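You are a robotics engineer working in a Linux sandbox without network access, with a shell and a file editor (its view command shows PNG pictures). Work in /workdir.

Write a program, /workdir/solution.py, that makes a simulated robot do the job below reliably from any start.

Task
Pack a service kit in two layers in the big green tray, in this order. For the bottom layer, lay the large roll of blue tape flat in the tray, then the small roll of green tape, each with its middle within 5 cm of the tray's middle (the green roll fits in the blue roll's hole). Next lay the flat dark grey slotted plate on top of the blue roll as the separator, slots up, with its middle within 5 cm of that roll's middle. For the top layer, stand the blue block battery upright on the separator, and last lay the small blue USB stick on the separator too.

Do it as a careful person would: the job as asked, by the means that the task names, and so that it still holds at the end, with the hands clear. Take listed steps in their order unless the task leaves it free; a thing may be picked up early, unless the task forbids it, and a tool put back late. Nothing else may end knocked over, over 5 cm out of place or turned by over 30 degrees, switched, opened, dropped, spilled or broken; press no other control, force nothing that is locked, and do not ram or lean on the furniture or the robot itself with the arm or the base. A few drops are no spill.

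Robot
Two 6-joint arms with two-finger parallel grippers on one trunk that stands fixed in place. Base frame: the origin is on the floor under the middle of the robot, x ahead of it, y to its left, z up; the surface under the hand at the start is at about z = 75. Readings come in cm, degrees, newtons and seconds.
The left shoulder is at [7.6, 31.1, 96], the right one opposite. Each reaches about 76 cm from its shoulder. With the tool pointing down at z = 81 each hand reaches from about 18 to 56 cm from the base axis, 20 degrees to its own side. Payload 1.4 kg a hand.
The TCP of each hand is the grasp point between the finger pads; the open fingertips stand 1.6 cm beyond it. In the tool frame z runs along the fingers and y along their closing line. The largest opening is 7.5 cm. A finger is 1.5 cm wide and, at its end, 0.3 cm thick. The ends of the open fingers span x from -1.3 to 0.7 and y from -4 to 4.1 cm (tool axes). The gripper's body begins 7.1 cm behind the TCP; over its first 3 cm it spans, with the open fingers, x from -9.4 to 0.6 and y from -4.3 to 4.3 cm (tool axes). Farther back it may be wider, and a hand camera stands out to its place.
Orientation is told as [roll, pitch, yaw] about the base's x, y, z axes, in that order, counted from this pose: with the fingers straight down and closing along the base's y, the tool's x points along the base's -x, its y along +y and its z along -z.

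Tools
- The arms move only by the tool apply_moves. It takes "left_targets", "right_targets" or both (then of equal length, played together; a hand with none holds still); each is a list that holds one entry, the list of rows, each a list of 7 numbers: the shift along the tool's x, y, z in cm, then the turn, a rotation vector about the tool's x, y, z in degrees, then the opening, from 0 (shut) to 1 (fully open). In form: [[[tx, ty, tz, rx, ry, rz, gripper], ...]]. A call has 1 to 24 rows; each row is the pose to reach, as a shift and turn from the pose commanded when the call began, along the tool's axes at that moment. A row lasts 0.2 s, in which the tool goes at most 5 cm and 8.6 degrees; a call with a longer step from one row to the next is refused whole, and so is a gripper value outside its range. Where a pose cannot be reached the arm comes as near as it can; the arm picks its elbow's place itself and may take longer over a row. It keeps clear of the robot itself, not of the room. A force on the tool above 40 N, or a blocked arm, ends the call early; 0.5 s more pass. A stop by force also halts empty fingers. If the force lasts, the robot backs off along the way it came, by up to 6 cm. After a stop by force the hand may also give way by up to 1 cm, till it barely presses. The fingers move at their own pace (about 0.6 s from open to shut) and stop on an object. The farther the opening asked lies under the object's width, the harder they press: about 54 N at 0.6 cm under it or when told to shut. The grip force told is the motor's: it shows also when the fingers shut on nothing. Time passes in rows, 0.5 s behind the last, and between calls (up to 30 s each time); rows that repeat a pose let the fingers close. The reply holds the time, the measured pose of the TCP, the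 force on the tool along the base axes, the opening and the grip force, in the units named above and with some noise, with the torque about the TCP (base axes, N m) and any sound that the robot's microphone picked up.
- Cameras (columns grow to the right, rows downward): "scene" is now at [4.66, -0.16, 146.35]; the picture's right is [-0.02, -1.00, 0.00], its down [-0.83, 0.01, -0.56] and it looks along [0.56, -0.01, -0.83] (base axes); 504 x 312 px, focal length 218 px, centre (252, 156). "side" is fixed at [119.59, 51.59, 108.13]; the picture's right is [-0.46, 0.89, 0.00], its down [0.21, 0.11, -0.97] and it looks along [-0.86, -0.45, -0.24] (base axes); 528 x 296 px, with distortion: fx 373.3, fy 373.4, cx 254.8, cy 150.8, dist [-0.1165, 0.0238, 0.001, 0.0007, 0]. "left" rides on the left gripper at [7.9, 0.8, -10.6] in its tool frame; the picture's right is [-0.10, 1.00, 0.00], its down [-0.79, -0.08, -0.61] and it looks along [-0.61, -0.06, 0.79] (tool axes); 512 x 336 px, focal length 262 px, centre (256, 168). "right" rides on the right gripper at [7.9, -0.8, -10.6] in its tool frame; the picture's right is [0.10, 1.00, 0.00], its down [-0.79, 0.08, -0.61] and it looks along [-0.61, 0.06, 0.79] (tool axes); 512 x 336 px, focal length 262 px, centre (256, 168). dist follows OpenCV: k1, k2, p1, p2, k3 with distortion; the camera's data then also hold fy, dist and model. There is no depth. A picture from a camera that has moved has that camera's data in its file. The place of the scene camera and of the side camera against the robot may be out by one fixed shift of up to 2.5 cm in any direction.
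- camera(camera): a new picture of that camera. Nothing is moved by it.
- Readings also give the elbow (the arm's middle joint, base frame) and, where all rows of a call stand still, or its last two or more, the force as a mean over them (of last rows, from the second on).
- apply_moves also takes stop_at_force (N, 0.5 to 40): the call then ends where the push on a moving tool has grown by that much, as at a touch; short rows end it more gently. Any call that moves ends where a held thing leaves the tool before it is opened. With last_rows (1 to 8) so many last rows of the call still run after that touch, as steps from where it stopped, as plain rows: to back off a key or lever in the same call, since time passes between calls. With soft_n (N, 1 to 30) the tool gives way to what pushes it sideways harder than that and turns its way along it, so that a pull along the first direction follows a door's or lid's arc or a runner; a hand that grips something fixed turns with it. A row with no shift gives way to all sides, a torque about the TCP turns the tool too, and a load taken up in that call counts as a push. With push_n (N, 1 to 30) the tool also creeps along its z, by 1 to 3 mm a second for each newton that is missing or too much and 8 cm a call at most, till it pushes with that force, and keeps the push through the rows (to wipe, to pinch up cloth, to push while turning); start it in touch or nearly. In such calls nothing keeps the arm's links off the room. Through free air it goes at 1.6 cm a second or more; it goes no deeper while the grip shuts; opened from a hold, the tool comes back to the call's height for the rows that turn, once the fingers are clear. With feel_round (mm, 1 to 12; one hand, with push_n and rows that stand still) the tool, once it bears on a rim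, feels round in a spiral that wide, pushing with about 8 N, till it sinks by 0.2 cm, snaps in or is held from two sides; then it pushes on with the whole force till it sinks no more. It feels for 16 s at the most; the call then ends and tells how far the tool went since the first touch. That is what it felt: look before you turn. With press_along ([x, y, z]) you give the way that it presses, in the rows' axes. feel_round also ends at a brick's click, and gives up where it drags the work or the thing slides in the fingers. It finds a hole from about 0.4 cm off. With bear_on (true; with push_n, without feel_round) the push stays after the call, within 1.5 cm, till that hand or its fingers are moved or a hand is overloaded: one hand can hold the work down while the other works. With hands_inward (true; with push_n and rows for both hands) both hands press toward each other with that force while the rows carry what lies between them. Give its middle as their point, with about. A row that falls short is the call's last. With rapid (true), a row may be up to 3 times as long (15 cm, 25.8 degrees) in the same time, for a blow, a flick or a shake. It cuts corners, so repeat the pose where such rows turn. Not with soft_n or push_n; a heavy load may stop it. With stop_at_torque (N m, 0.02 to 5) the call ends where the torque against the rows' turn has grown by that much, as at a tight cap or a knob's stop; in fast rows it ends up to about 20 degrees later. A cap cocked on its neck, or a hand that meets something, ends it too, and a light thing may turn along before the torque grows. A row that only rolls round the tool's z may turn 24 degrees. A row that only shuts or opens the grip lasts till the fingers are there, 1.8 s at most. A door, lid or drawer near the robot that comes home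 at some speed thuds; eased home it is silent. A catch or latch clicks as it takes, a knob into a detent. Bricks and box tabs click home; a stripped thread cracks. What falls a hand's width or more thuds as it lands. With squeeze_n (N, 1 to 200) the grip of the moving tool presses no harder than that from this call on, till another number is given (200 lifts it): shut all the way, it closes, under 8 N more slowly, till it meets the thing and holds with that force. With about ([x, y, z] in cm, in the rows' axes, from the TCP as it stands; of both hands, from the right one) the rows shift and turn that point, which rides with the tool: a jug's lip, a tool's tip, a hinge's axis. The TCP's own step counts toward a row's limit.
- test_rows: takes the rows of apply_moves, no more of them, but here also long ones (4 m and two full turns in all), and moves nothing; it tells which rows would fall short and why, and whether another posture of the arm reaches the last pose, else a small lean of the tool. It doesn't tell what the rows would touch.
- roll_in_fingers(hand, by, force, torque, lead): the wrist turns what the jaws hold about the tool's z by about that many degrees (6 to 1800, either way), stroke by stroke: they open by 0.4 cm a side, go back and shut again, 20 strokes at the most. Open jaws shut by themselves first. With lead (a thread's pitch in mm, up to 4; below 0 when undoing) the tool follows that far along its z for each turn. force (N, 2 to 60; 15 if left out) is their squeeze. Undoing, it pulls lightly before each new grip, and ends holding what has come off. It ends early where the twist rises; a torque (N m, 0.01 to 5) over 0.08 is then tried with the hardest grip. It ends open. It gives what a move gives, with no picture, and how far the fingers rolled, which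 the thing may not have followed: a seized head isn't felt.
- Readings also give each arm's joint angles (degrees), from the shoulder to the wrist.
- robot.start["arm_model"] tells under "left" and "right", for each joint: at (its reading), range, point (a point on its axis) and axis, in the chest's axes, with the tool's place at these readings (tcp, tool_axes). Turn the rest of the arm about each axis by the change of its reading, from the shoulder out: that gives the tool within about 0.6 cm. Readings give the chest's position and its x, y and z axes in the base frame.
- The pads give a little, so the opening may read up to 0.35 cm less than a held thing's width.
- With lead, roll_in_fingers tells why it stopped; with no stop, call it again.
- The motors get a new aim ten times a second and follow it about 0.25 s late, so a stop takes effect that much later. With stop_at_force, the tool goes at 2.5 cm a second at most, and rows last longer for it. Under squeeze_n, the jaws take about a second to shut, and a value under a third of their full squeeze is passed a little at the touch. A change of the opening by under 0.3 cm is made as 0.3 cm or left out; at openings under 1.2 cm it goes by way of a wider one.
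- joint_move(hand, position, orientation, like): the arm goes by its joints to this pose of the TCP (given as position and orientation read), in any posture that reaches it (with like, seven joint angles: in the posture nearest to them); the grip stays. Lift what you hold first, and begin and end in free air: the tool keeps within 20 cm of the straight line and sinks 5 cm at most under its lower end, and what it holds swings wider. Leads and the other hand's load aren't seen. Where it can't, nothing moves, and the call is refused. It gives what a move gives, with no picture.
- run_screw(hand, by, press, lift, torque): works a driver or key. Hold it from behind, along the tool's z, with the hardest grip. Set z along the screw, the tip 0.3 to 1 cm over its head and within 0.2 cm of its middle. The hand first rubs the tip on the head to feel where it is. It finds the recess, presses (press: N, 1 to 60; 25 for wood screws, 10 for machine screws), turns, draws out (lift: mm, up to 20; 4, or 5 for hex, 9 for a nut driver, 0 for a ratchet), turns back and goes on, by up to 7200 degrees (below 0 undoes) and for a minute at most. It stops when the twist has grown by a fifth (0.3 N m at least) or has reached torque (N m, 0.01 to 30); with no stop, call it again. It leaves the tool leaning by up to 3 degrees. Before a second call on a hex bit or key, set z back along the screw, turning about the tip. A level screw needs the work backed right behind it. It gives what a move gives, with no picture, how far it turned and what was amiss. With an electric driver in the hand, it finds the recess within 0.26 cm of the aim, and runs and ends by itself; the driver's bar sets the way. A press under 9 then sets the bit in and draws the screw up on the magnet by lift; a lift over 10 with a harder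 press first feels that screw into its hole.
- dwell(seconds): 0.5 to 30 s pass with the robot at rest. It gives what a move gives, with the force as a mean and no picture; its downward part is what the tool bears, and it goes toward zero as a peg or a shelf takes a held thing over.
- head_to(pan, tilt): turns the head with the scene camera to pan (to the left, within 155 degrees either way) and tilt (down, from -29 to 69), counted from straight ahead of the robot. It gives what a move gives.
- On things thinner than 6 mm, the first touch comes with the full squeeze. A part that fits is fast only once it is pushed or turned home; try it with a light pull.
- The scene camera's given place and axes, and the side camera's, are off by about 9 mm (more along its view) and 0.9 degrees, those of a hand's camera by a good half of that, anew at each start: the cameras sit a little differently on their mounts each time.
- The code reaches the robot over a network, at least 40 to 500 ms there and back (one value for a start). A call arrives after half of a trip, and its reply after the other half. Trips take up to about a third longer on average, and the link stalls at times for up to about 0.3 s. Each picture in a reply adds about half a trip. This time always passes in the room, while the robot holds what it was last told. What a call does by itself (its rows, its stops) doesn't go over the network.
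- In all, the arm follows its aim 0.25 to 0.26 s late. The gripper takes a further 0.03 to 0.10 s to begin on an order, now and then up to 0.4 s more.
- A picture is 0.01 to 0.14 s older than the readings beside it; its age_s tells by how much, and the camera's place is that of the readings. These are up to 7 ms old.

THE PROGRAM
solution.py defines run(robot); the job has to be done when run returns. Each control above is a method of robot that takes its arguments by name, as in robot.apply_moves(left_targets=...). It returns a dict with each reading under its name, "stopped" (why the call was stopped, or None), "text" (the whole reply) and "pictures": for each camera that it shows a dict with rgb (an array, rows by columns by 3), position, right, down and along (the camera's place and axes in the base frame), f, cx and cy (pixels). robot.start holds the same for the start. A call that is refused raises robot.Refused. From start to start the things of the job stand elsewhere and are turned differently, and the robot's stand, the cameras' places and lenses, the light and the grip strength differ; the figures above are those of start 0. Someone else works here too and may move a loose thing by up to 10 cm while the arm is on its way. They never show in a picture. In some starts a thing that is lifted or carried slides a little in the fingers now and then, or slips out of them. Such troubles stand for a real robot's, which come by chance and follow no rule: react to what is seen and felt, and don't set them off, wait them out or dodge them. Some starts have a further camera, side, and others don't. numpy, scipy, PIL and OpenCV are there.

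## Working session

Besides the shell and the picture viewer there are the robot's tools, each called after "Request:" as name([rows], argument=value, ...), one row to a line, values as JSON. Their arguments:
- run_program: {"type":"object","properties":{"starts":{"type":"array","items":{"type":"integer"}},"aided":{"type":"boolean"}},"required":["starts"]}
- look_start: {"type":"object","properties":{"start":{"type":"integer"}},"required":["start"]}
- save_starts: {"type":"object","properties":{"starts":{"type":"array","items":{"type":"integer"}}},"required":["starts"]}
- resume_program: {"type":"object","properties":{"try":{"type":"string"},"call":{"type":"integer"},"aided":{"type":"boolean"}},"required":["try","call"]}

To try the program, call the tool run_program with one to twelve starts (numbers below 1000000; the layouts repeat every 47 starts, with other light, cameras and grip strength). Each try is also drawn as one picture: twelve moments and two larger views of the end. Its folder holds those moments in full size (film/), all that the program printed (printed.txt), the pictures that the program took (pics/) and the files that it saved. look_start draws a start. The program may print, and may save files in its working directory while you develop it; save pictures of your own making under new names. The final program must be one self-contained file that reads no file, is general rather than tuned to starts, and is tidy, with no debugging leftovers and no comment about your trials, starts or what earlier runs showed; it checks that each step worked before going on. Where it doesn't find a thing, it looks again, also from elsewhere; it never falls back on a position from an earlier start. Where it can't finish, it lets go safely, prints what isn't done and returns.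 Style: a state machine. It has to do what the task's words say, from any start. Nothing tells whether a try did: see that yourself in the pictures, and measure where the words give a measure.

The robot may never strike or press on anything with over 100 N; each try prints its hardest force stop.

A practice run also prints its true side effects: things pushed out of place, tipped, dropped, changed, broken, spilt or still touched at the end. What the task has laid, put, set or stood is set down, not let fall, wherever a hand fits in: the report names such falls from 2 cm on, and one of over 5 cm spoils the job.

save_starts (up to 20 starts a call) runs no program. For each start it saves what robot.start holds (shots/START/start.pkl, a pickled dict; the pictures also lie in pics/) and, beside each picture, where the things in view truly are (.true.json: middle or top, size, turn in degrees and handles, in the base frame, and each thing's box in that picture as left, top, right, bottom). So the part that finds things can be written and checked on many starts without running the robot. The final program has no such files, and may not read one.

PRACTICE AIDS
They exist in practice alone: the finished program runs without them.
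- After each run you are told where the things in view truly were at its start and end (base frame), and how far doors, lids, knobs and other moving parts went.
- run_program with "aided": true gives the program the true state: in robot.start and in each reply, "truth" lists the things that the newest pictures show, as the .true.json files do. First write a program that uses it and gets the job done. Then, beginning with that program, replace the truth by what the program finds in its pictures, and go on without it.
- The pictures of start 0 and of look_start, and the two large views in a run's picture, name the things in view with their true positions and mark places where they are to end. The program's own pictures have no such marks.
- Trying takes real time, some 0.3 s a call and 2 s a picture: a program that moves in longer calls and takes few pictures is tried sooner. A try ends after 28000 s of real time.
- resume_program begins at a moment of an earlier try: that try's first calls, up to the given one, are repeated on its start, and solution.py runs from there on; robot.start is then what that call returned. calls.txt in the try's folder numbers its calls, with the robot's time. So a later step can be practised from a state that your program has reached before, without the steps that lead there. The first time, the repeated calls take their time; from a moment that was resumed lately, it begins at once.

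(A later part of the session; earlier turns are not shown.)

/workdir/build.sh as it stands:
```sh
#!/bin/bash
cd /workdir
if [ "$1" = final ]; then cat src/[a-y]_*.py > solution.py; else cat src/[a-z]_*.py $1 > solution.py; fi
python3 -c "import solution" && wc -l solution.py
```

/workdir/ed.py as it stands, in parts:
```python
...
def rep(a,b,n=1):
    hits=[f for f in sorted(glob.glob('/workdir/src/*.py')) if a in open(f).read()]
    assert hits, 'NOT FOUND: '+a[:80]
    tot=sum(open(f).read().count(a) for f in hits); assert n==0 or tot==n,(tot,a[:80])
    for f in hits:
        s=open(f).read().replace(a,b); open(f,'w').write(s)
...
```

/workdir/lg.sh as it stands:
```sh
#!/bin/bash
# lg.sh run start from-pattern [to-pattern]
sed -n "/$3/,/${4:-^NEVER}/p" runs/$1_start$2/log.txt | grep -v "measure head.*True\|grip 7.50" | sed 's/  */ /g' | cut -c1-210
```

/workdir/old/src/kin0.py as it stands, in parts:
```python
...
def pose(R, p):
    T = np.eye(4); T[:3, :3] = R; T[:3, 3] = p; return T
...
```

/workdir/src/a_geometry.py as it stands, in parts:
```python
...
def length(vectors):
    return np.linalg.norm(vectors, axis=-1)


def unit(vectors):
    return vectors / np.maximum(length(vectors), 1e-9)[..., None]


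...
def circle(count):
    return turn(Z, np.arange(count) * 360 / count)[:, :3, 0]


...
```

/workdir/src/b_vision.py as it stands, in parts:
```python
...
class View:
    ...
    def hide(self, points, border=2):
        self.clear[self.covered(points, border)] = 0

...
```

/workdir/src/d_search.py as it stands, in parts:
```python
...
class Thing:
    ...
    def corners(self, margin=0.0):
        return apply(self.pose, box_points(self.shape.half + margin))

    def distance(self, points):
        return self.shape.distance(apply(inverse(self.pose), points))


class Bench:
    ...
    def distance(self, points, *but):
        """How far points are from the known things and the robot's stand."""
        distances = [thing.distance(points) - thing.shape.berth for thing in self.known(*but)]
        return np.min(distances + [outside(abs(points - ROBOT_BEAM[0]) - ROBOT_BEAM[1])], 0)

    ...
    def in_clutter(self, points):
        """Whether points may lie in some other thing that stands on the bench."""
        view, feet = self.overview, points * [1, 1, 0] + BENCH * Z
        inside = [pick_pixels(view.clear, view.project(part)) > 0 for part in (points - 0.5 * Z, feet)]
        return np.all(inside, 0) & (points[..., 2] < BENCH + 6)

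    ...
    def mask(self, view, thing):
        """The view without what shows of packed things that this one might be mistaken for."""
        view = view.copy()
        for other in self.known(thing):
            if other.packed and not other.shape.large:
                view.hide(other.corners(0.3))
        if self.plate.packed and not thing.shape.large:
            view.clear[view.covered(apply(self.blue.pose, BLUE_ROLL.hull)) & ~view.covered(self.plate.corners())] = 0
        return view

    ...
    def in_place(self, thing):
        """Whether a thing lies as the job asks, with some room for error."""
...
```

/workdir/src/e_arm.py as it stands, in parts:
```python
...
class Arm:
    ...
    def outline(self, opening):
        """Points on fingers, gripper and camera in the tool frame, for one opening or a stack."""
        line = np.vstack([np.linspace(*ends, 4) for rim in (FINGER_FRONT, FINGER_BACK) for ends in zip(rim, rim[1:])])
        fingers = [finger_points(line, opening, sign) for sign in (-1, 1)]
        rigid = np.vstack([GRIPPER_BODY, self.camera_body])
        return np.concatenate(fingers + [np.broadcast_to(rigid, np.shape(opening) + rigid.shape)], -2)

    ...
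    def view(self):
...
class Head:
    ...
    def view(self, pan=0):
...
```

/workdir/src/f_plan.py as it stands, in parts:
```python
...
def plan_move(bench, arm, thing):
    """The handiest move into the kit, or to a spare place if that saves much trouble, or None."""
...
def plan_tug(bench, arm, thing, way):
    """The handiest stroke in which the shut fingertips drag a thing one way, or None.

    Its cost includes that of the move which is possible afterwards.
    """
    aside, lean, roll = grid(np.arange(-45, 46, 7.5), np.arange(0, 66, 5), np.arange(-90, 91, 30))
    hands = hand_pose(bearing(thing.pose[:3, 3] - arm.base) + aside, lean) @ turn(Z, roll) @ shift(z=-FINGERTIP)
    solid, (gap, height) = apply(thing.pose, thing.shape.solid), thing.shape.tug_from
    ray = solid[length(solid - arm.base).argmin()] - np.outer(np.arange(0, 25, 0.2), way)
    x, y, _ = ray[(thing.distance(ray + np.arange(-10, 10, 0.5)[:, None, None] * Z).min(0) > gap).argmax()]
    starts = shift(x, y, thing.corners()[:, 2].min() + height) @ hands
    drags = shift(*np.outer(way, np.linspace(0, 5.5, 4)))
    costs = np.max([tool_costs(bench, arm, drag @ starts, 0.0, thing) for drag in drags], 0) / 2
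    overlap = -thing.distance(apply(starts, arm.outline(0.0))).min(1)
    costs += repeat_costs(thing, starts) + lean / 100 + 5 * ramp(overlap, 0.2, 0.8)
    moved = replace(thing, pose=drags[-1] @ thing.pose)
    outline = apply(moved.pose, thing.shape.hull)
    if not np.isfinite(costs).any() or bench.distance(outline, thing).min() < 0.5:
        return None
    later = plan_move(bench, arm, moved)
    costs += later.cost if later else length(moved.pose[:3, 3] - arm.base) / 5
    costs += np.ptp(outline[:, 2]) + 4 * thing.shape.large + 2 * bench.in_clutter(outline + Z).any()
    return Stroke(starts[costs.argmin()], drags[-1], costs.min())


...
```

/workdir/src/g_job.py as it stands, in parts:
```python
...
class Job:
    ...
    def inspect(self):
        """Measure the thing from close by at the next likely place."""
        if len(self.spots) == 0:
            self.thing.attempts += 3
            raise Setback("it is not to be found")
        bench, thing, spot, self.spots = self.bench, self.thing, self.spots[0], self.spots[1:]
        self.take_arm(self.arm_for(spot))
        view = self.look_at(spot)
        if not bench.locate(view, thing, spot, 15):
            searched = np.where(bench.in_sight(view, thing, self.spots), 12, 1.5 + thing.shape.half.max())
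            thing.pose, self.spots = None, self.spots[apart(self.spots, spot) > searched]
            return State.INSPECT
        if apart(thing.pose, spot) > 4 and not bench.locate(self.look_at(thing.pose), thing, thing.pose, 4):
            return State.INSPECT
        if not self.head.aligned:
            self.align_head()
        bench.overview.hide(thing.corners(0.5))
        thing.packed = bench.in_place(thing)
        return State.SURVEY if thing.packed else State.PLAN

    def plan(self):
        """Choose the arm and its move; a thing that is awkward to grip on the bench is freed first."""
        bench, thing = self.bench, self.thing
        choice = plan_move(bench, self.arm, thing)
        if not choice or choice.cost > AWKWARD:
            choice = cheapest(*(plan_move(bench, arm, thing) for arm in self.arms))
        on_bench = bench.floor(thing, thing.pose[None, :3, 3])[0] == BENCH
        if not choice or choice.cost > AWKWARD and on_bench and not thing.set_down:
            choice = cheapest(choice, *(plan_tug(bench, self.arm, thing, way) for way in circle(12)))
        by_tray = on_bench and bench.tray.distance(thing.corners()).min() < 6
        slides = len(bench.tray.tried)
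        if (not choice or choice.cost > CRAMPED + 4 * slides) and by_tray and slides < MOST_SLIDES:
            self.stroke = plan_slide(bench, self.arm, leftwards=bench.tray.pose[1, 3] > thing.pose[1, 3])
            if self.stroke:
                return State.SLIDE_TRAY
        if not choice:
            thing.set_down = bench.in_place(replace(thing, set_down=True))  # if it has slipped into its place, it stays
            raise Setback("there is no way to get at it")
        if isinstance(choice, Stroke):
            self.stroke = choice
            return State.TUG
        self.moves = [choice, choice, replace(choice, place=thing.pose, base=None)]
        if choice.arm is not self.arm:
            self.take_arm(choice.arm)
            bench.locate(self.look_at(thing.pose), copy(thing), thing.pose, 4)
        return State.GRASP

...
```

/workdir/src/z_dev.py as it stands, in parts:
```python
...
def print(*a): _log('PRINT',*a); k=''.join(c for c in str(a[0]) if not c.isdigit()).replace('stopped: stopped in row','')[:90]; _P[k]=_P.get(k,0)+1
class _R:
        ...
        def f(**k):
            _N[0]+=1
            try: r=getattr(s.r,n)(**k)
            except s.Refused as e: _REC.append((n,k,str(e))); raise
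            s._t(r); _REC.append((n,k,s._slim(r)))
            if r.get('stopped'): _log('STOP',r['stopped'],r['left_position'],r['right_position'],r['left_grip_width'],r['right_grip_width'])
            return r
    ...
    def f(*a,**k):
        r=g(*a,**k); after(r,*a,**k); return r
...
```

View /workdir/v/a.png

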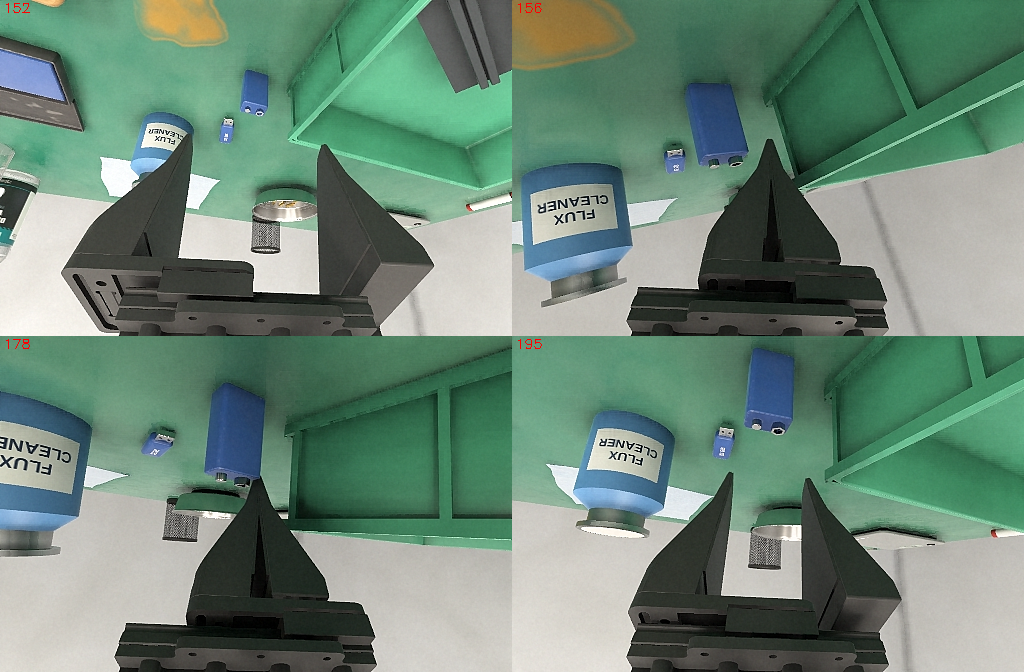

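```bash
cd /workdir && cat ed.py && python3 - <<'E'
from ed import *
rep('''    later = plan_move(bench, arm, moved)
    costs += later.cost if later else length(moved.pose[:3, 3] - arm.base) / 5
    costs += np.ptp(outline[:, 2]) + 4 * thing.shape.large + 2 * bench.in_clutter(outline + Z).any()
''','''    later, nearer = plan_move(bench, arm, moved), way @ unit(arm.base - thing.pose[:3, 3])
    if not later and nearer < 0.15:
        return None
    toppling = np.ptp(outline[:, 2]) ** 2 / 2
    costs += later.cost if later else 17 - 6 * nearer
    costs += 0.5 + toppling + 4 * thing.shape.large + 2 * bench.in_clutter(outline + Z).any()
''')
rep('''    Its cost includes that of the move which is possible afterwards.
''','''    Its cost includes that of the move which is possible afterwards. If there is none, the stroke
    must at least bring the thing nearer.
''')
rep('for way in circle(12)))','for way in circle(24)))')
rep('bench.tray.distance(thing.corners()).min() < 6','bench.tray.distance(thing.corners()).min() < 12')
rep('''            thing.set_down = bench.in_place(replace(thing, set_down=True))  # if it has slipped into its place, it stays
''','''            thing.attempts += 3
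            thing.set_down = bench.in_place(replace(thing, set_down=True))  # if it has slipped into its place, it stays
''')
E
./build.sh; (python3 t14.py 4 41 4 3 5 2 32 19 43 23 > /tmp/a.txt &  python3 t14.py 4 44 42 9 29 21 38 6 1 17 16 > /tmp/b.txt; wait; cat /tmp/a.txt /tmp/b.txt)
```

```text
import glob
def rep(a,b,n=1):
    hits=[f for f in sorted(glob.glob('/workdir/src/*.py')) if a in open(f).read()]
    assert hits, 'NOT FOUND: '+a[:80]
    tot=sum(open(f).read().count(a) for f in hits); assert n==0 or tot==n,(tot,a[:80])
    for f in hits:
        s=open(f).read().replace(a,b); open(f,'w').write(s)
def between(a,b,new):
    hits=[f for f in sorted(glob.glob('/workdir/src/*.py')) if a in open(f).read()]; assert len(hits)==1,(hits,a)
    s=open(hits[0]).read(); assert s.count(a)==1,a; i=s.index(a); j=s.index(b,i+len(a)) if b else len(s); open(hits[0],'w').write(s[:i]+new+s[j:])
1773 solution.py
41 0.1s/2.4s None TUG 17.1 [-2.8 -4.8] lean 60 q[  34.   62. -108.] room 0.3 clut 8
4 0.1s/5.0s None TUG 10.7 [-4.8 -2.8] lean 60 q[ 38.  69. -73.] room 1.8 clut 0
3 0.0s/4.6s MOVE 13.9 w5.8 sk0 lean 53 q[38. 91.  1.] room 18.2 clut 0 TUG 4.7 [-5.5  0. ] lean 50 q[42. 86. 87.] room 14.7 clut 0
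5 0.1s/5.9s MOVE 7.5 w1.8 sk24 lean 48 q[39. 98.  7.] room 5.1 clut 0 TUG 5.2 [-4.8 -2.8] lean 50 q[41. 95. 64.] room 2.1 clut 0
2 0.1s/6.3s MOVE 11.8 w1.8 sk0 lean 48 q[33. 98.  7.] room 1.6 clut 0 TUG 6.9 [-5.5  0. ] lean 55 q[  48.   70. -105.] room 1.6 clut 0
32 0.1s/6.9s MOVE 9.1 w1.8 sk12 lean 45 q[ 36.  77. -14.] room 4.1 clut 5 TUG 4.9 [-5.5  0. ] lean 55 q[ 51.  62. -82.] room 2.9 clut 0
19 0.1s/6.6s MOVE 14.5 w1.8 sk48 lean 48 q[ 35. 100.   9.] room 0.7 clut 11 TUG 10.8 [-4.8 -2.8] lean 50 q[45. 87. 58.] room 1.4 clut 9
43 0.1s/6.4s MOVE 11.6 w1.8 sk48 lean 45 q[ 30. 104.  15.] room 0.7 clut 0 TUG 14.6 [-0.  -5.5] lean 55 q[34. 59. 65.] room 0.5 clut 0
23 0.1s/5.1s MOVE 19.0 w1.8 sk24 lean 50 q[ 34. 112.  20.] room 0.5 clut 5 
44 0.4s/0.0s MOVE 3.3 w1.8 sk0 lean 42 q[44. 87. -3.] room 15.2 clut 0 
42 0.1s/7.6s MOVE 10.5 w1.8 sk36 lean 48 q[ 31. 113.  23.] room 0.9 clut 0 TUG 12.7 [-0.  -5.5] lean 50 q[31. 64.  6.] room 0.4 clut 0
9 0.2s/9.2s MOVE 5.9 w1.8 sk24 lean 45 q[ 39.  64. -29.] room 4.6 clut 0 TUG 4.8 [-4.8 -2.8] lean 45 q[ 38.  87. -33.] room 4.6 clut 0
29 0.3s/9.6s MOVE 4.9 w1.8 sk24 lean 42 q[ 37. 108.  21.] room 7.8 clut 0 TUG 4.5 [-4.8 -2.8] lean 45 q[ 43.  98. -22.] room 8.3 clut 0
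21 0.1s/0.0s MOVE 3.5 w5.8 sk0 lean 40 q[47. 89. -1.] room 1.7 clut 0 
38 0.5s/0.0s MOVE 3.4 w1.8 sk12 lean 35 q[44. 96.  9.] room 12.9 clut 0 
6 0.2s/11.2s MOVE 5.4 w1.8 sk36 lean 45 q[ 41.  60. -35.] room 7.0 clut 0 TUG 4.1 [-4.8 -2.8] lean 40 q[39. 90. -0.] room 3.7 clut 0
1 0.2s/10.7s MOVE 4.9 w1.8 sk24 lean 42 q[ 34.  64. -32.] room 2.0 clut 0 TUG 4.7 [-2.8 -4.8] lean 45 q[43. 73. 12.] room 2.4 clut 0
17 0.2s/0.0s MOVE 3.3 w5.8 sk0 lean 42 q[ 46.  65. -30.] room 10.0 clut 0 
16 0.3s/10.9s MOVE 7.9 w1.8 sk36 lean 40 q[ 47.  75. -19.] room 1.1 clut 3 TUG 4.5 [-4.8 -2.8] lean 45 q[ 34.  62. -62.] room 1.8 clut 0
```

Request:
run_program(starts=[135,182,286,446,90,301], aided=true)

```text
start 135: the program ran to its end; ended at 598 s after 356 calls; force stops 0; side effects: none; picture: runs/034_start135/film.png
truly, at the start (base frame, cm): masking tape middle [63.9, 31.0, 76.2], turned 179.0 degrees; pass crate top [45.4, 7.5, 75.4], turned -1.0 degrees; insulating tape middle [44.6, 47.0, 75.9], turned 172.0 degrees; memory tray middle [35.2, -28.4, 75.5], turned 92.0 degrees; block battery middle [65.1, -11.9, 77.4], turned 93.0 degrees; usb stick middle [75.5, -12.2, 75.4], turned -170.0 degrees; pass tray middle [45.4, 7.5, 78.5], turned -1.0 degrees; bench brush middle [60.0, -33.0, 76.7], turned -90.0 degrees
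truly, at the end (base frame, cm): masking tape middle [43.3, 7.5, 76.6], turned 132.0 degrees; pass crate top [45.5, 9.7, 75.4], turned 0.0 degrees; insulating tape middle [42.9, 7.3, 76.3], turned 109.0 degrees; memory tray middle [43.9, 7.2, 78.4], turned 70.0 degrees; block battery middle [43.6, 11.0, 81.3], turned 159.0 degrees; usb stick middle [46.1, 5.5, 79.4], turned -156.0 degrees; bench brush middle [60.0, -33.0, 76.7], turned -90.0 degrees; lot book middle [60.5, -47.0, 75.3], turned -90.0 degrees; pass tray middle [45.5, 9.7, 78.5], turned 0.0 degrees
truly, parts that move: parts scale tare button slides from 0 (shut) to 2 (open) mm: -0 at the start, -0 to -0 on the way, -0 at the end
1x slotted plate, grasp: it is no longer where it was | 1x USB stick, tug: it is no longer where it was

start 182: the program ran to its end; ended at 875 s after 478 calls; force stops 0; side effects: none; picture: runs/034_start182/film.png
truly, at the start (base frame, cm): masking tape middle [63.9, 31.0, 76.2], turned 179.0 degrees; pass crate top [45.4, 7.5, 75.4], turned -1.0 degrees; insulating tape middle [44.6, 47.0, 75.9], turned 172.0 degrees; memory tray middle [35.2, -28.4, 75.5], turned 92.0 degrees; block battery middle [65.1, -11.9, 77.4], turned 93.0 degrees; usb stick middle [75.5, -12.2, 75.4], turned -170.0 degrees; pass tray middle [45.4, 7.5, 78.5], turned -1.0 degrees; bench brush middle [60.0, -33.0, 76.7], turned -90.0 degrees
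truly, at the end (base frame, cm): masking tape middle [43.3, 7.6, 76.6], turned 129.0 degrees; pass crate top [45.7, 9.3, 75.4], turned -3.0 degrees; insulating tape middle [42.9, 7.4, 76.3], turned 108.0 degrees; memory tray middle [43.5, 7.0, 78.4], turned -126.0 degrees; block battery middle [47.2, 8.8, 81.3], turned 143.0 degrees; usb stick middle [41.1, 4.6, 79.4], turned 166.0 degrees; bench brush middle [60.0, -33.0, 76.7], turned -90.0 degrees; lot book middle [60.5, -47.0, 75.3], turned -90.0 degrees; pass tray middle [45.7, 9.3, 78.5], turned -3.0 degrees
truly, parts that move: parts scale tare button slides from 0 (shut) to 2 (open) mm: -0 at the start, -0 to -0 on the way, -0 at the end
1x slotted plate, grasp: it is no longer where it was | 1x slotted plate, carry: stopped in row  (right hand): the held thing left the tool; the comm

start 286: the program ran to its end; ended at 387 s after 262 calls; force stops 0; side effects: none; picture: runs/034_start286/film.png
truly, at the start (base frame, cm): masking tape middle [60.9, 39.4, 76.2], turned 88.0 degrees; pass crate top [51.0, 12.0, 75.4], turned 178.0 degrees; insulating tape middle [44.9, 48.3, 75.9], turned 2.0 degrees; memory tray middle [43.7, -30.4, 75.5], turned 163.0 degrees; block battery middle [63.8, -9.7, 77.4], turned -34.0 degrees; usb stick middle [74.5, -9.9, 75.4], turned 98.0 degrees; pass tray middle [51.0, 12.0, 78.5], turned 178.0 degrees
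truly, at the end (base frame, cm): masking tape middle [48.6, 10.6, 76.6], turned 85.0 degrees; pass crate top [51.0, 12.0, 75.4], turned 177.0 degrees; insulating tape middle [48.3, 10.4, 76.3], turned -43.0 degrees; memory tray middle [48.8, 10.3, 78.4], turned -121.0 degrees; block battery middle [49.0, 13.9, 81.3], turned -30.0 degrees; usb stick middle [51.2, 8.8, 79.4], turned 172.0 degrees; bench brush middle [60.0, -33.0, 76.7], turned -90.0 degrees; lot book middle [60.5, -47.0, 75.3], turned -90.0 degrees
truly, parts that move: parts scale tare button slides from 0 (shut) to 2 (open) mm: -0 at the start, -0 to -0 on the way, -0 at the end

start 446: the program ran to its end; ended at 588 s after 368 calls; force stops 0; side effects: none; picture: runs/034_start446/film.png
truly, at the start (base frame, cm): masking tape middle [56.6, 38.5, 76.2], turned 90.0 degrees; pass crate top [47.0, 10.0, 75.4], turned -90.0 degrees; insulating tape middle [41.7, 49.9, 75.9], turned -111.0 degrees; memory tray middle [43.8, -27.5, 75.5], turned 94.0 degrees; block battery middle [54.6, -16.6, 77.4], turned -146.0 degrees; usb stick middle [68.1, -6.8, 75.4], turned 150.0 degrees; pass tray middle [47.0, 10.0, 78.5], turned -90.0 degrees
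truly, at the end (base frame, cm): masking tape middle [45.9, 9.9, 76.6], turned 44.0 degrees; pass crate top [47.2, 12.1, 75.4], turned -90.0 degrees; insulating tape middle [45.9, 10.4, 76.3], turned -171.0 degrees; memory tray middle [46.5, 9.0, 78.4], turned -143.0 degrees; block battery middle [48.1, 12.4, 81.3], turned -143.0 degrees; usb stick middle [43.7, 7.6, 79.4], turned 149.0 degrees; pass tray middle [47.2, 12.1, 78.5], turned -90.0 degrees
truly, parts that move: parts scale tare button slides from 0 (shut) to 2 (open) mm: -0 at the start, -0 to -0 on the way, -0 at the end

start 90: the program ran to its end; ended at 587 s after 337 calls; force stops 0; side effects: none; picture: runs/034_start90/film.png
truly, at the start (base frame, cm): masking tape middle [52.0, 42.8, 76.2], turned 26.0 degrees; pass crate top [45.9, 8.5, 75.4], turned -96.0 degrees; insulating tape middle [36.7, 49.0, 75.9], turned 13.0 degrees; memory tray middle [36.3, -28.1, 75.5], turned 142.0 degrees; block battery middle [52.3, -20.1, 77.4], turned 52.0 degrees; usb stick middle [68.0, -3.5, 75.4], turned 53.0 degrees; pass tray middle [45.9, 8.5, 78.5], turned -96.0 degrees; bench brush middle [60.0, -33.0, 76.7], turned -90.0 degrees
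truly, at the end (base frame, cm): masking tape middle [45.0, 8.4, 76.6], turned -25.0 degrees; pass crate top [46.1, 10.9, 75.4], turned -96.0 degrees; insulating tape middle [45.0, 8.8, 76.3], turned -56.0 degrees; memory tray middle [45.3, 7.9, 78.4], turned -150.0 degrees; block battery middle [46.9, 10.9, 81.3], turned 31.0 degrees; usb stick middle [43.9, 6.4, 79.4], turned -10.0 degrees; bench brush middle [60.0, -33.0, 76.7], turned -90.0 degrees; lot book middle [60.5, -47.0, 75.3], turned -90.0 degrees; pass tray middle [46.1, 10.9, 78.5], turned -96.0 degrees
truly, parts that move: parts scale tare button slides from 0 (shut) to 2 (open) mm: -0 at the start, -0 to -0 on the way, -0 at the end
1x blue roll, grasp: it is no longer where it was

start 301: the program ran to its end; ended at 557 s after 348 calls; force stops 0; side effects: none; picture: runs/034_start301/film.png
truly, at the start (base frame, cm): masking tape middle [56.5, 42.2, 76.2], turned -84.0 degrees; pass crate top [57.2, 10.0, 75.4], turned -12.0 degrees; insulating tape middle [39.1, 46.5, 75.9], turned -36.0 degrees; memory tray middle [41.1, -31.3, 75.5], turned 132.0 degrees; block battery middle [54.7, -12.5, 77.4], turned -174.0 degrees; usb stick middle [71.3, -13.5, 75.4], turned 134.0 degrees; pass tray middle [57.2, 10.0, 78.5], turned -12.0 degrees
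truly, at the end (base frame, cm): masking tape middle [55.2, 8.2, 76.6], turned -138.0 degrees; pass crate top [57.2, 10.0, 75.4], turned -12.0 degrees; insulating tape middle [55.2, 8.6, 76.3], turned -96.0 degrees; memory tray middle [55.5, 8.0, 78.4], turned -132.0 degrees; block battery middle [56.4, 11.5, 81.3], turned -129.0 degrees; usb stick middle [53.3, 6.8, 79.4], turned 135.0 degrees
truly, parts that move: parts scale tare button slides from 0 (shut) to 2 (open) mm: -0 at the start, -0 to -0 on the way, -0 at the end
1x slotted plate, grasp: it is no longer where it was | 1x USB stick, grasp: the fingers did not get hold of it
```

```bash
cd /workdir; for s in 135 182; do echo == $s; ./lg.sh 034 $s "PLAN battery" | grep -v "SURVEY\|INSPECT\|settle\|heldfit\|CARRY\|VERIFY\|final\|SET_DOWN\|measure hand slotted" | cut -c1-170; done
```

```text
== 135
[165] PLAN battery
[165] tug cost 1.92 [44.51 -7.75 81.61] [0. 3. 0.] lean 15.00 [31.23 38.57 88.9 36.06 97.8 29.37]
[165] SLIDE_TRAY battery
[169] grip 0.00 0.40
[186] grip 5.00 4.96
[193] measure hand battery True 1.00/1.0/0.92/0 [ 65.37 -11.61 77.4 ] yaw -91 tilt 0 ERR [0.27 0.29 0. ] yaw 176 truetilt 0
[193] PLAN battery
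[193] plan right cost 3.68 lean 35.00 w 2.60 open 5.50 skew 12.00 q [18.51 66.19 49.62 25.79 94.41 4.55] [ 46.21 46.57 77.53 19.01 78.32 -18.95] place [-3. -1.75 2.9 ]
[193] GRASP battery
[197] confirm battery True 1.00/1.0/0.92/1 [ 65.46 -11.52 77.4 ] yaw -87 tilt 0 ERR [0.36 0.38 0. ] yaw -180 truetilt 0
[202] grip 0.00 2.60
[220] touch [ 1.44 -0.71 0. 0.23 0.44 -0.02]
[221] grip 4.18 4.20
[227] measure hand battery True 1.00/1.0/0.96/0 [43.66 10.86 81.3 ] yaw -22 tilt 0 ERR [0.26 0.16 0. ] yaw 180 truetilt 0
[233] measure hand USB stick True 0.98/1.0/0.89/0 [ 76.27 -11.89 75.45] yaw -170 tilt 0 ERR [0.77 0.31 0.05] yaw -0 truetilt 0
[233] PLAN USB stick
[233] tug cost 14.47 [ 78.36 -13.94 76.24] [-4.76 2.75 0. ] lean 60.00 [ 10.92 84.52 41.49 -7.36 67.43 -104.28]
[233] TUG USB stick
[237] confirm USB stick False none [ 76.27 -11.89 75.45] yaw -170 tilt 0 ERR [0.77 0.31 0.05] yaw -0 truetilt 0
[237] PRINT USB stick, tug: it is no longer where it was
[237] RECOVER USB stick
[245] measure hand USB stick True 0.93/1.0/0.94/0 [ 75.91 -11.9 75.45] yaw -169 tilt 0 ERR [0.41 0.3 0.05] yaw 1 truetilt 0
[245] PLAN USB stick
[245] tug cost 12.00 [ 76.83 -10.42 76.35] [-2.75 -4.76 0. ] lean 55.00 [ 14.99 82.79 40.72 -0.61 71.9 -103.53]
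[245] TUG USB stick
[249] confirm USB stick True 0.88/1.0/0.66/0 [ 75.77 -12.04 75.45] yaw -170 tilt 0 ERR [0.27 0.16 0.05] yaw 0 truetilt 0
[263] touch [ 0.47 -2.16 0.31 0.3 0.15 -0.13]
[272] measure hand USB stick True 0.98/1.0/0.62/0 [ 74.61 -15.82 75.45] yaw -168 tilt 0 ERR [0.61 0.08 0.05] yaw -3 truetilt 0
[272] PLAN USB stick
[272] tug cost 5.55 [ 77.39 -16.8 76.35] [-5.31 1.42 0. ] lean 55.00 [ 14.89 81.59 43.78 -4.43 92.39 -88.77]
[272] TUG USB stick
[277] confirm USB stick True 1.00/1.0/0.97/0 [ 74.25 -16. 75.45] yaw -165 tilt 0 ERR [ 0.25 -0.1 0.05] yaw -0 truetilt 0
[293] touch [ 0.76 -3.06 -0.19 0.31 0.06 0.13]
[302] measure hand USB stick True 1.00/1.0/0.86/0 [ 71.94 -15.81 75.45] yaw -173 tilt 0 ERR [0.64 0.29 0.05] yaw -0 truetilt 0
[302] PLAN USB stick
[302] plan right cost 4.45 lean 45.00 w 1.76 open 5.53 skew 12.00 q [ 15.33 74.33 42.98 15.51 104.24 14.41] [ 46.41 39.09 102.22 -8.01 105.83 16.19] place [0.49 3.01 0.95
[302] GRASP USB stick
[306] confirm USB stick True 0.95/1.0/0.87/0 [ 71.56 -15.84 75.45] yaw -173 tilt 0 ERR [0.26 0.26 0.05] yaw -0 truetilt 0
[324] touch [ 0.24 -0.84 -0.04 0.31 0.04 -0.09]
[325] grip 0.00 1.69
[341] touch [ 1.54 -1.52 -0.15 0.31 0.32 0.12]
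[347] grip 3.27 3.29
[353] measure hand battery True 1.00/0.9/0.93/0 [44.02 11.2 81.3 ] yaw -23 tilt 0 ERR [0.42 0.2 0. ] yaw 178 truetilt 0
[353] measure hand USB stick True 1.00/1.0/0.90/0 [46.63 5.79 79.35] yaw -157 tilt 0 ERR [ 0.53 0.29 -0.05] yaw -1 truetilt 0
[356] FINISH USB stick
[356] cal [-0. 0.01 0.04 0.62 1.88 1.88 -0.23]
[356] cal [ 0.01 0.1 0.25 3.69 0.53 0.68 -0.13]
[356] cpu 92.19
== 182
[188] PLAN battery
[188] tug cost 2.01 [43.79 -7.7 81.61] [0. 3. 0.] lean 15.00 [31.79 37.1 91.38 34.91 98.5 33.32]
[188] SLIDE_TRAY battery
[193] grip 0.00 0.38
[208] grip 5.00 5.05
[215] measure hand battery True 1.00/1.0/0.93/0 [ 65.3 -11.35 77.4 ] yaw 93 tilt 0 ERR [0.2 0.55 0. ] yaw -0 truetilt 0
[215] PLAN battery
[215] plan right cost 4.86 lean 35.00 w 2.60 open 4.20 skew 12.00 q [18.33 65.54 51.05 24.42 92.35 3.44] [43.96 48.51 74.3 18.76 83.39 -9.46] place [ 3. -1.75 2.9 ]
[215] GRASP battery
[219] confirm battery True 1.00/1.0/0.93/0 [ 65.38 -11.58 77.4 ] yaw 95 tilt 0 ERR [0.28 0.32 0. ] yaw 2 truetilt 0
[223] grip 0.00 2.75
[244] touch [ 1.5 -1.38 -0.14 0.46 0.49 -0.08]
[245] grip 4.33 4.32
[251] measure hand battery True 1.00/1.0/0.97/0 [47.41 9.23 81.3 ] yaw 146 tilt 0 ERR [0.21 0.13 0. ] yaw 1 truetilt 0
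[257] measure hand USB stick False none [ 71.08 -41.54 75.45]
[260] measure hand USB stick True 0.95/1.0/0.90/0 [ 76.06 -11.78 75.45] yaw -169 tilt 0 ERR [0.56 0.42 0.05] yaw 1 truetilt 0
[260] PLAN USB stick
[260] tug cost 2.90 [43.7 -5.6 81.61] [0. 3. 0.] lean 15.00 [34.27 39.16 87.99 36.45 99.12 37.15]
[260] SLIDE_TRAY USB stick
[264] grip 0.00 0.38
[279] grip 5.00 4.99
[285] measure hand battery True 0.94/1.0/0.74/0 [47.43 11.18 81.3 ] yaw 143 tilt 0 ERR [0.13 0.08 0. ] yaw 0 truetilt 0
[291] measure hand USB stick True 0.93/1.0/0.98/0 [ 75.57 -11.8 75.45] yaw -169 tilt 0 ERR [0.07 0.4 0.05] yaw 1 truetilt 0
[291] PLAN USB stick
[291] tug cost 11.88 [ 78.35 -12.3 76.24] [-5.5 0. 0. ] lean 60.00 [ 14.44 84.78 41.29 -9.71 76.84 -97.41]
[291] TUG USB stick
[295] confirm USB stick True 0.74/1.0/0.54/0 [ 75.77 -12.26 75.45] yaw -169 tilt 0 ERR [ 0.27 -0.06 0.05] yaw 1 truetilt 0
[308] touch [ 0.34 -1.98 0.02 0.19 0.06 -0.13]
[317] measure hand USB stick True 0.93/1.0/0.96/0 [ 73.15 -12.81 75.45] yaw -166 tilt 0 ERR [0.55 0.09 0.05] yaw 0 truetilt 0
[317] PLAN USB stick
[317] tug cost 5.09 [ 75.95 -14.19 76.35] [-5.31 1.42 0. ] lean 55.00 [ 11.51 78.29 45.75 -0.71 69.35 -74.96]
[317] TUG USB stick
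[321] confirm USB stick True 1.00/1.0/0.93/0 [ 73.02 -13.13 75.45] yaw -166 tilt 0 ERR [ 0.42 -0.23 0.05] yaw 0 truetilt 0
[332] touch [ 0.07 -0.82 0.14 0.27 0.03 -0.18]
[341] measure hand USB stick True 0.90/1.0/0.84/0 [ 71.88 -11.57 75.45] yaw -168 tilt 0 ERR [0.68 0.43 0.05] yaw 0 truetilt 0
[344] measure hand USB stick True 0.90/1.0/0.89/0 [ 71.94 -11.94 75.45] yaw -168 tilt 0 ERR [0.74 0.06 0.05] yaw 0 truetilt 0
[344] PLAN USB stick
[344] tug cost 5.13 [ 74.72 -10.96 76.35] [-4.76 -2.75 0. ] lean 55.00 [ 13.08 78.22 45.41 1.65 64.1 -79.55]
[344] TUG USB stick
[348] confirm USB stick True 1.00/1.0/0.93/0 [ 71.61 -12.26 75.45] yaw -167 tilt 0 ERR [ 0.41 -0.26 0.05] yaw 1 truetilt 0
[363] touch [ 0.62 -2.95 0.02 0.44 0.06 -0.26]
[372] measure hand USB stick True 0.93/1.0/0.90/0 [ 67.78 -14.17 75.45] yaw -149 tilt 0 ERR [0.18 0.43 0.05] yaw 1 truetilt 0
[372] PLAN USB stick
[372] plan right cost 3.60 lean 40.00 w 1.76 open 6.57 skew 24.00 q [16.13 67.16 54.93 13.78 95.99 7.52] [ 55.5 49.4 76.73 32.37 126.78 63.31] place [-2.77 0.65 0.95]
[372] GRASP USB stick
[376] confirm USB stick True 0.93/1.0/0.94/0 [ 67.5 -14.46 75.45] yaw -150 tilt 0 ERR [-0.1 0.14 0.05] yaw -0 truetilt 0
[386] touch [-0.21 0.34 -0.3 -0.05 -0.02 -0.29]
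[387] grip 0.00 1.68
[409] touch [ 1.04 -1.57 -0.08 0.12 0.18 0.17]
[420] grip 3.28 3.28
[426] measure hand battery True 1.00/1.0/0.96/0 [42.11 7.86 78.03] yaw 90 tilt 85 ERR [-5.29 -3.24 -3.27] yaw -53 truetilt 0
[426] measure hand USB stick True 1.00/1.0/0.96/0 [41.53 7.29 79.35] yaw 167 tilt 0 ERR [ 0.23 0.39 -0.05] yaw 1 truetilt 0
[433] measure hand battery True 1.00/1.0/1.00/0 [47.41 11.67 81.3 ] yaw 140 tilt 0 ERR [0.01 0.57 0. ] yaw -3 truetilt 0
[436] measure hand battery True 1.00/1.0/0.97/0 [47.75 11.48 81.3 ] yaw 142 tilt 0 ERR [0.35 0.38 0. ] yaw -1 truetilt 0
[439] FINISH battery
[440] SLIDE_TRAY battery
[444] grip 0.00 0.38
[459] grip 5.00 5.02
[467] measure hand battery True 1.00/1.0/0.97/0 [47.29 9.2 81.3 ] yaw 144 tilt 0 ERR [0.09 0.4 0. ] yaw 1 truetilt 0
[474] measure hand USB stick True 1.00/1.0/0.91/0 [41.31 4.97 79.35] yaw 167 tilt 0 ERR [ 0.21 0.37 -0.05] yaw 1 truetilt 0
[477] FINISH USB stick
[478] cal [ 0. 0.01 0.04 0.55 2.02 1.77 -0.28]
[478] cal [ 0.01 0.13 0.26 3.7 0.18 -0.19 -0.24]
[478] cpu 145.05
```

```bash
cd /workdir && python3 - <<'E'
from ed import *
rep('''            if other.packed and not other.shape.large:
                view.hide(other.corners(0.3))''','''            if (other.packed or other.set_down) and not other.shape.large:
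                view.hide(other.corners(0.3))''')
E
./build.sh; cat > chk.py <<'E'
import sys,re,glob,numpy as np
# chk.py RUN: judge the end state of each try from the reported true places
for d in sorted(glob.glob(f'runs/{sys.argv[1]}_start*'),key=lambda d:int(d.split('start')[1])):
    print(d,sorted(f.split('/')[-1] for f in glob.glob(d+'/*')))
    break
E
python3 chk.py 034; python3 -c "
print([ (n,n%47) for n in range(1000,1047)][:3])"
```

```text
1773 solution.py
runs/034_start90 ['calls.txt', 'ds.pkl', 'film', 'film.png', 'log.txt', 'pics', 'printed.txt', 'rec.pkl', 'solution.py']
[(1000, 13), (1001, 14), (1002, 15)]
```

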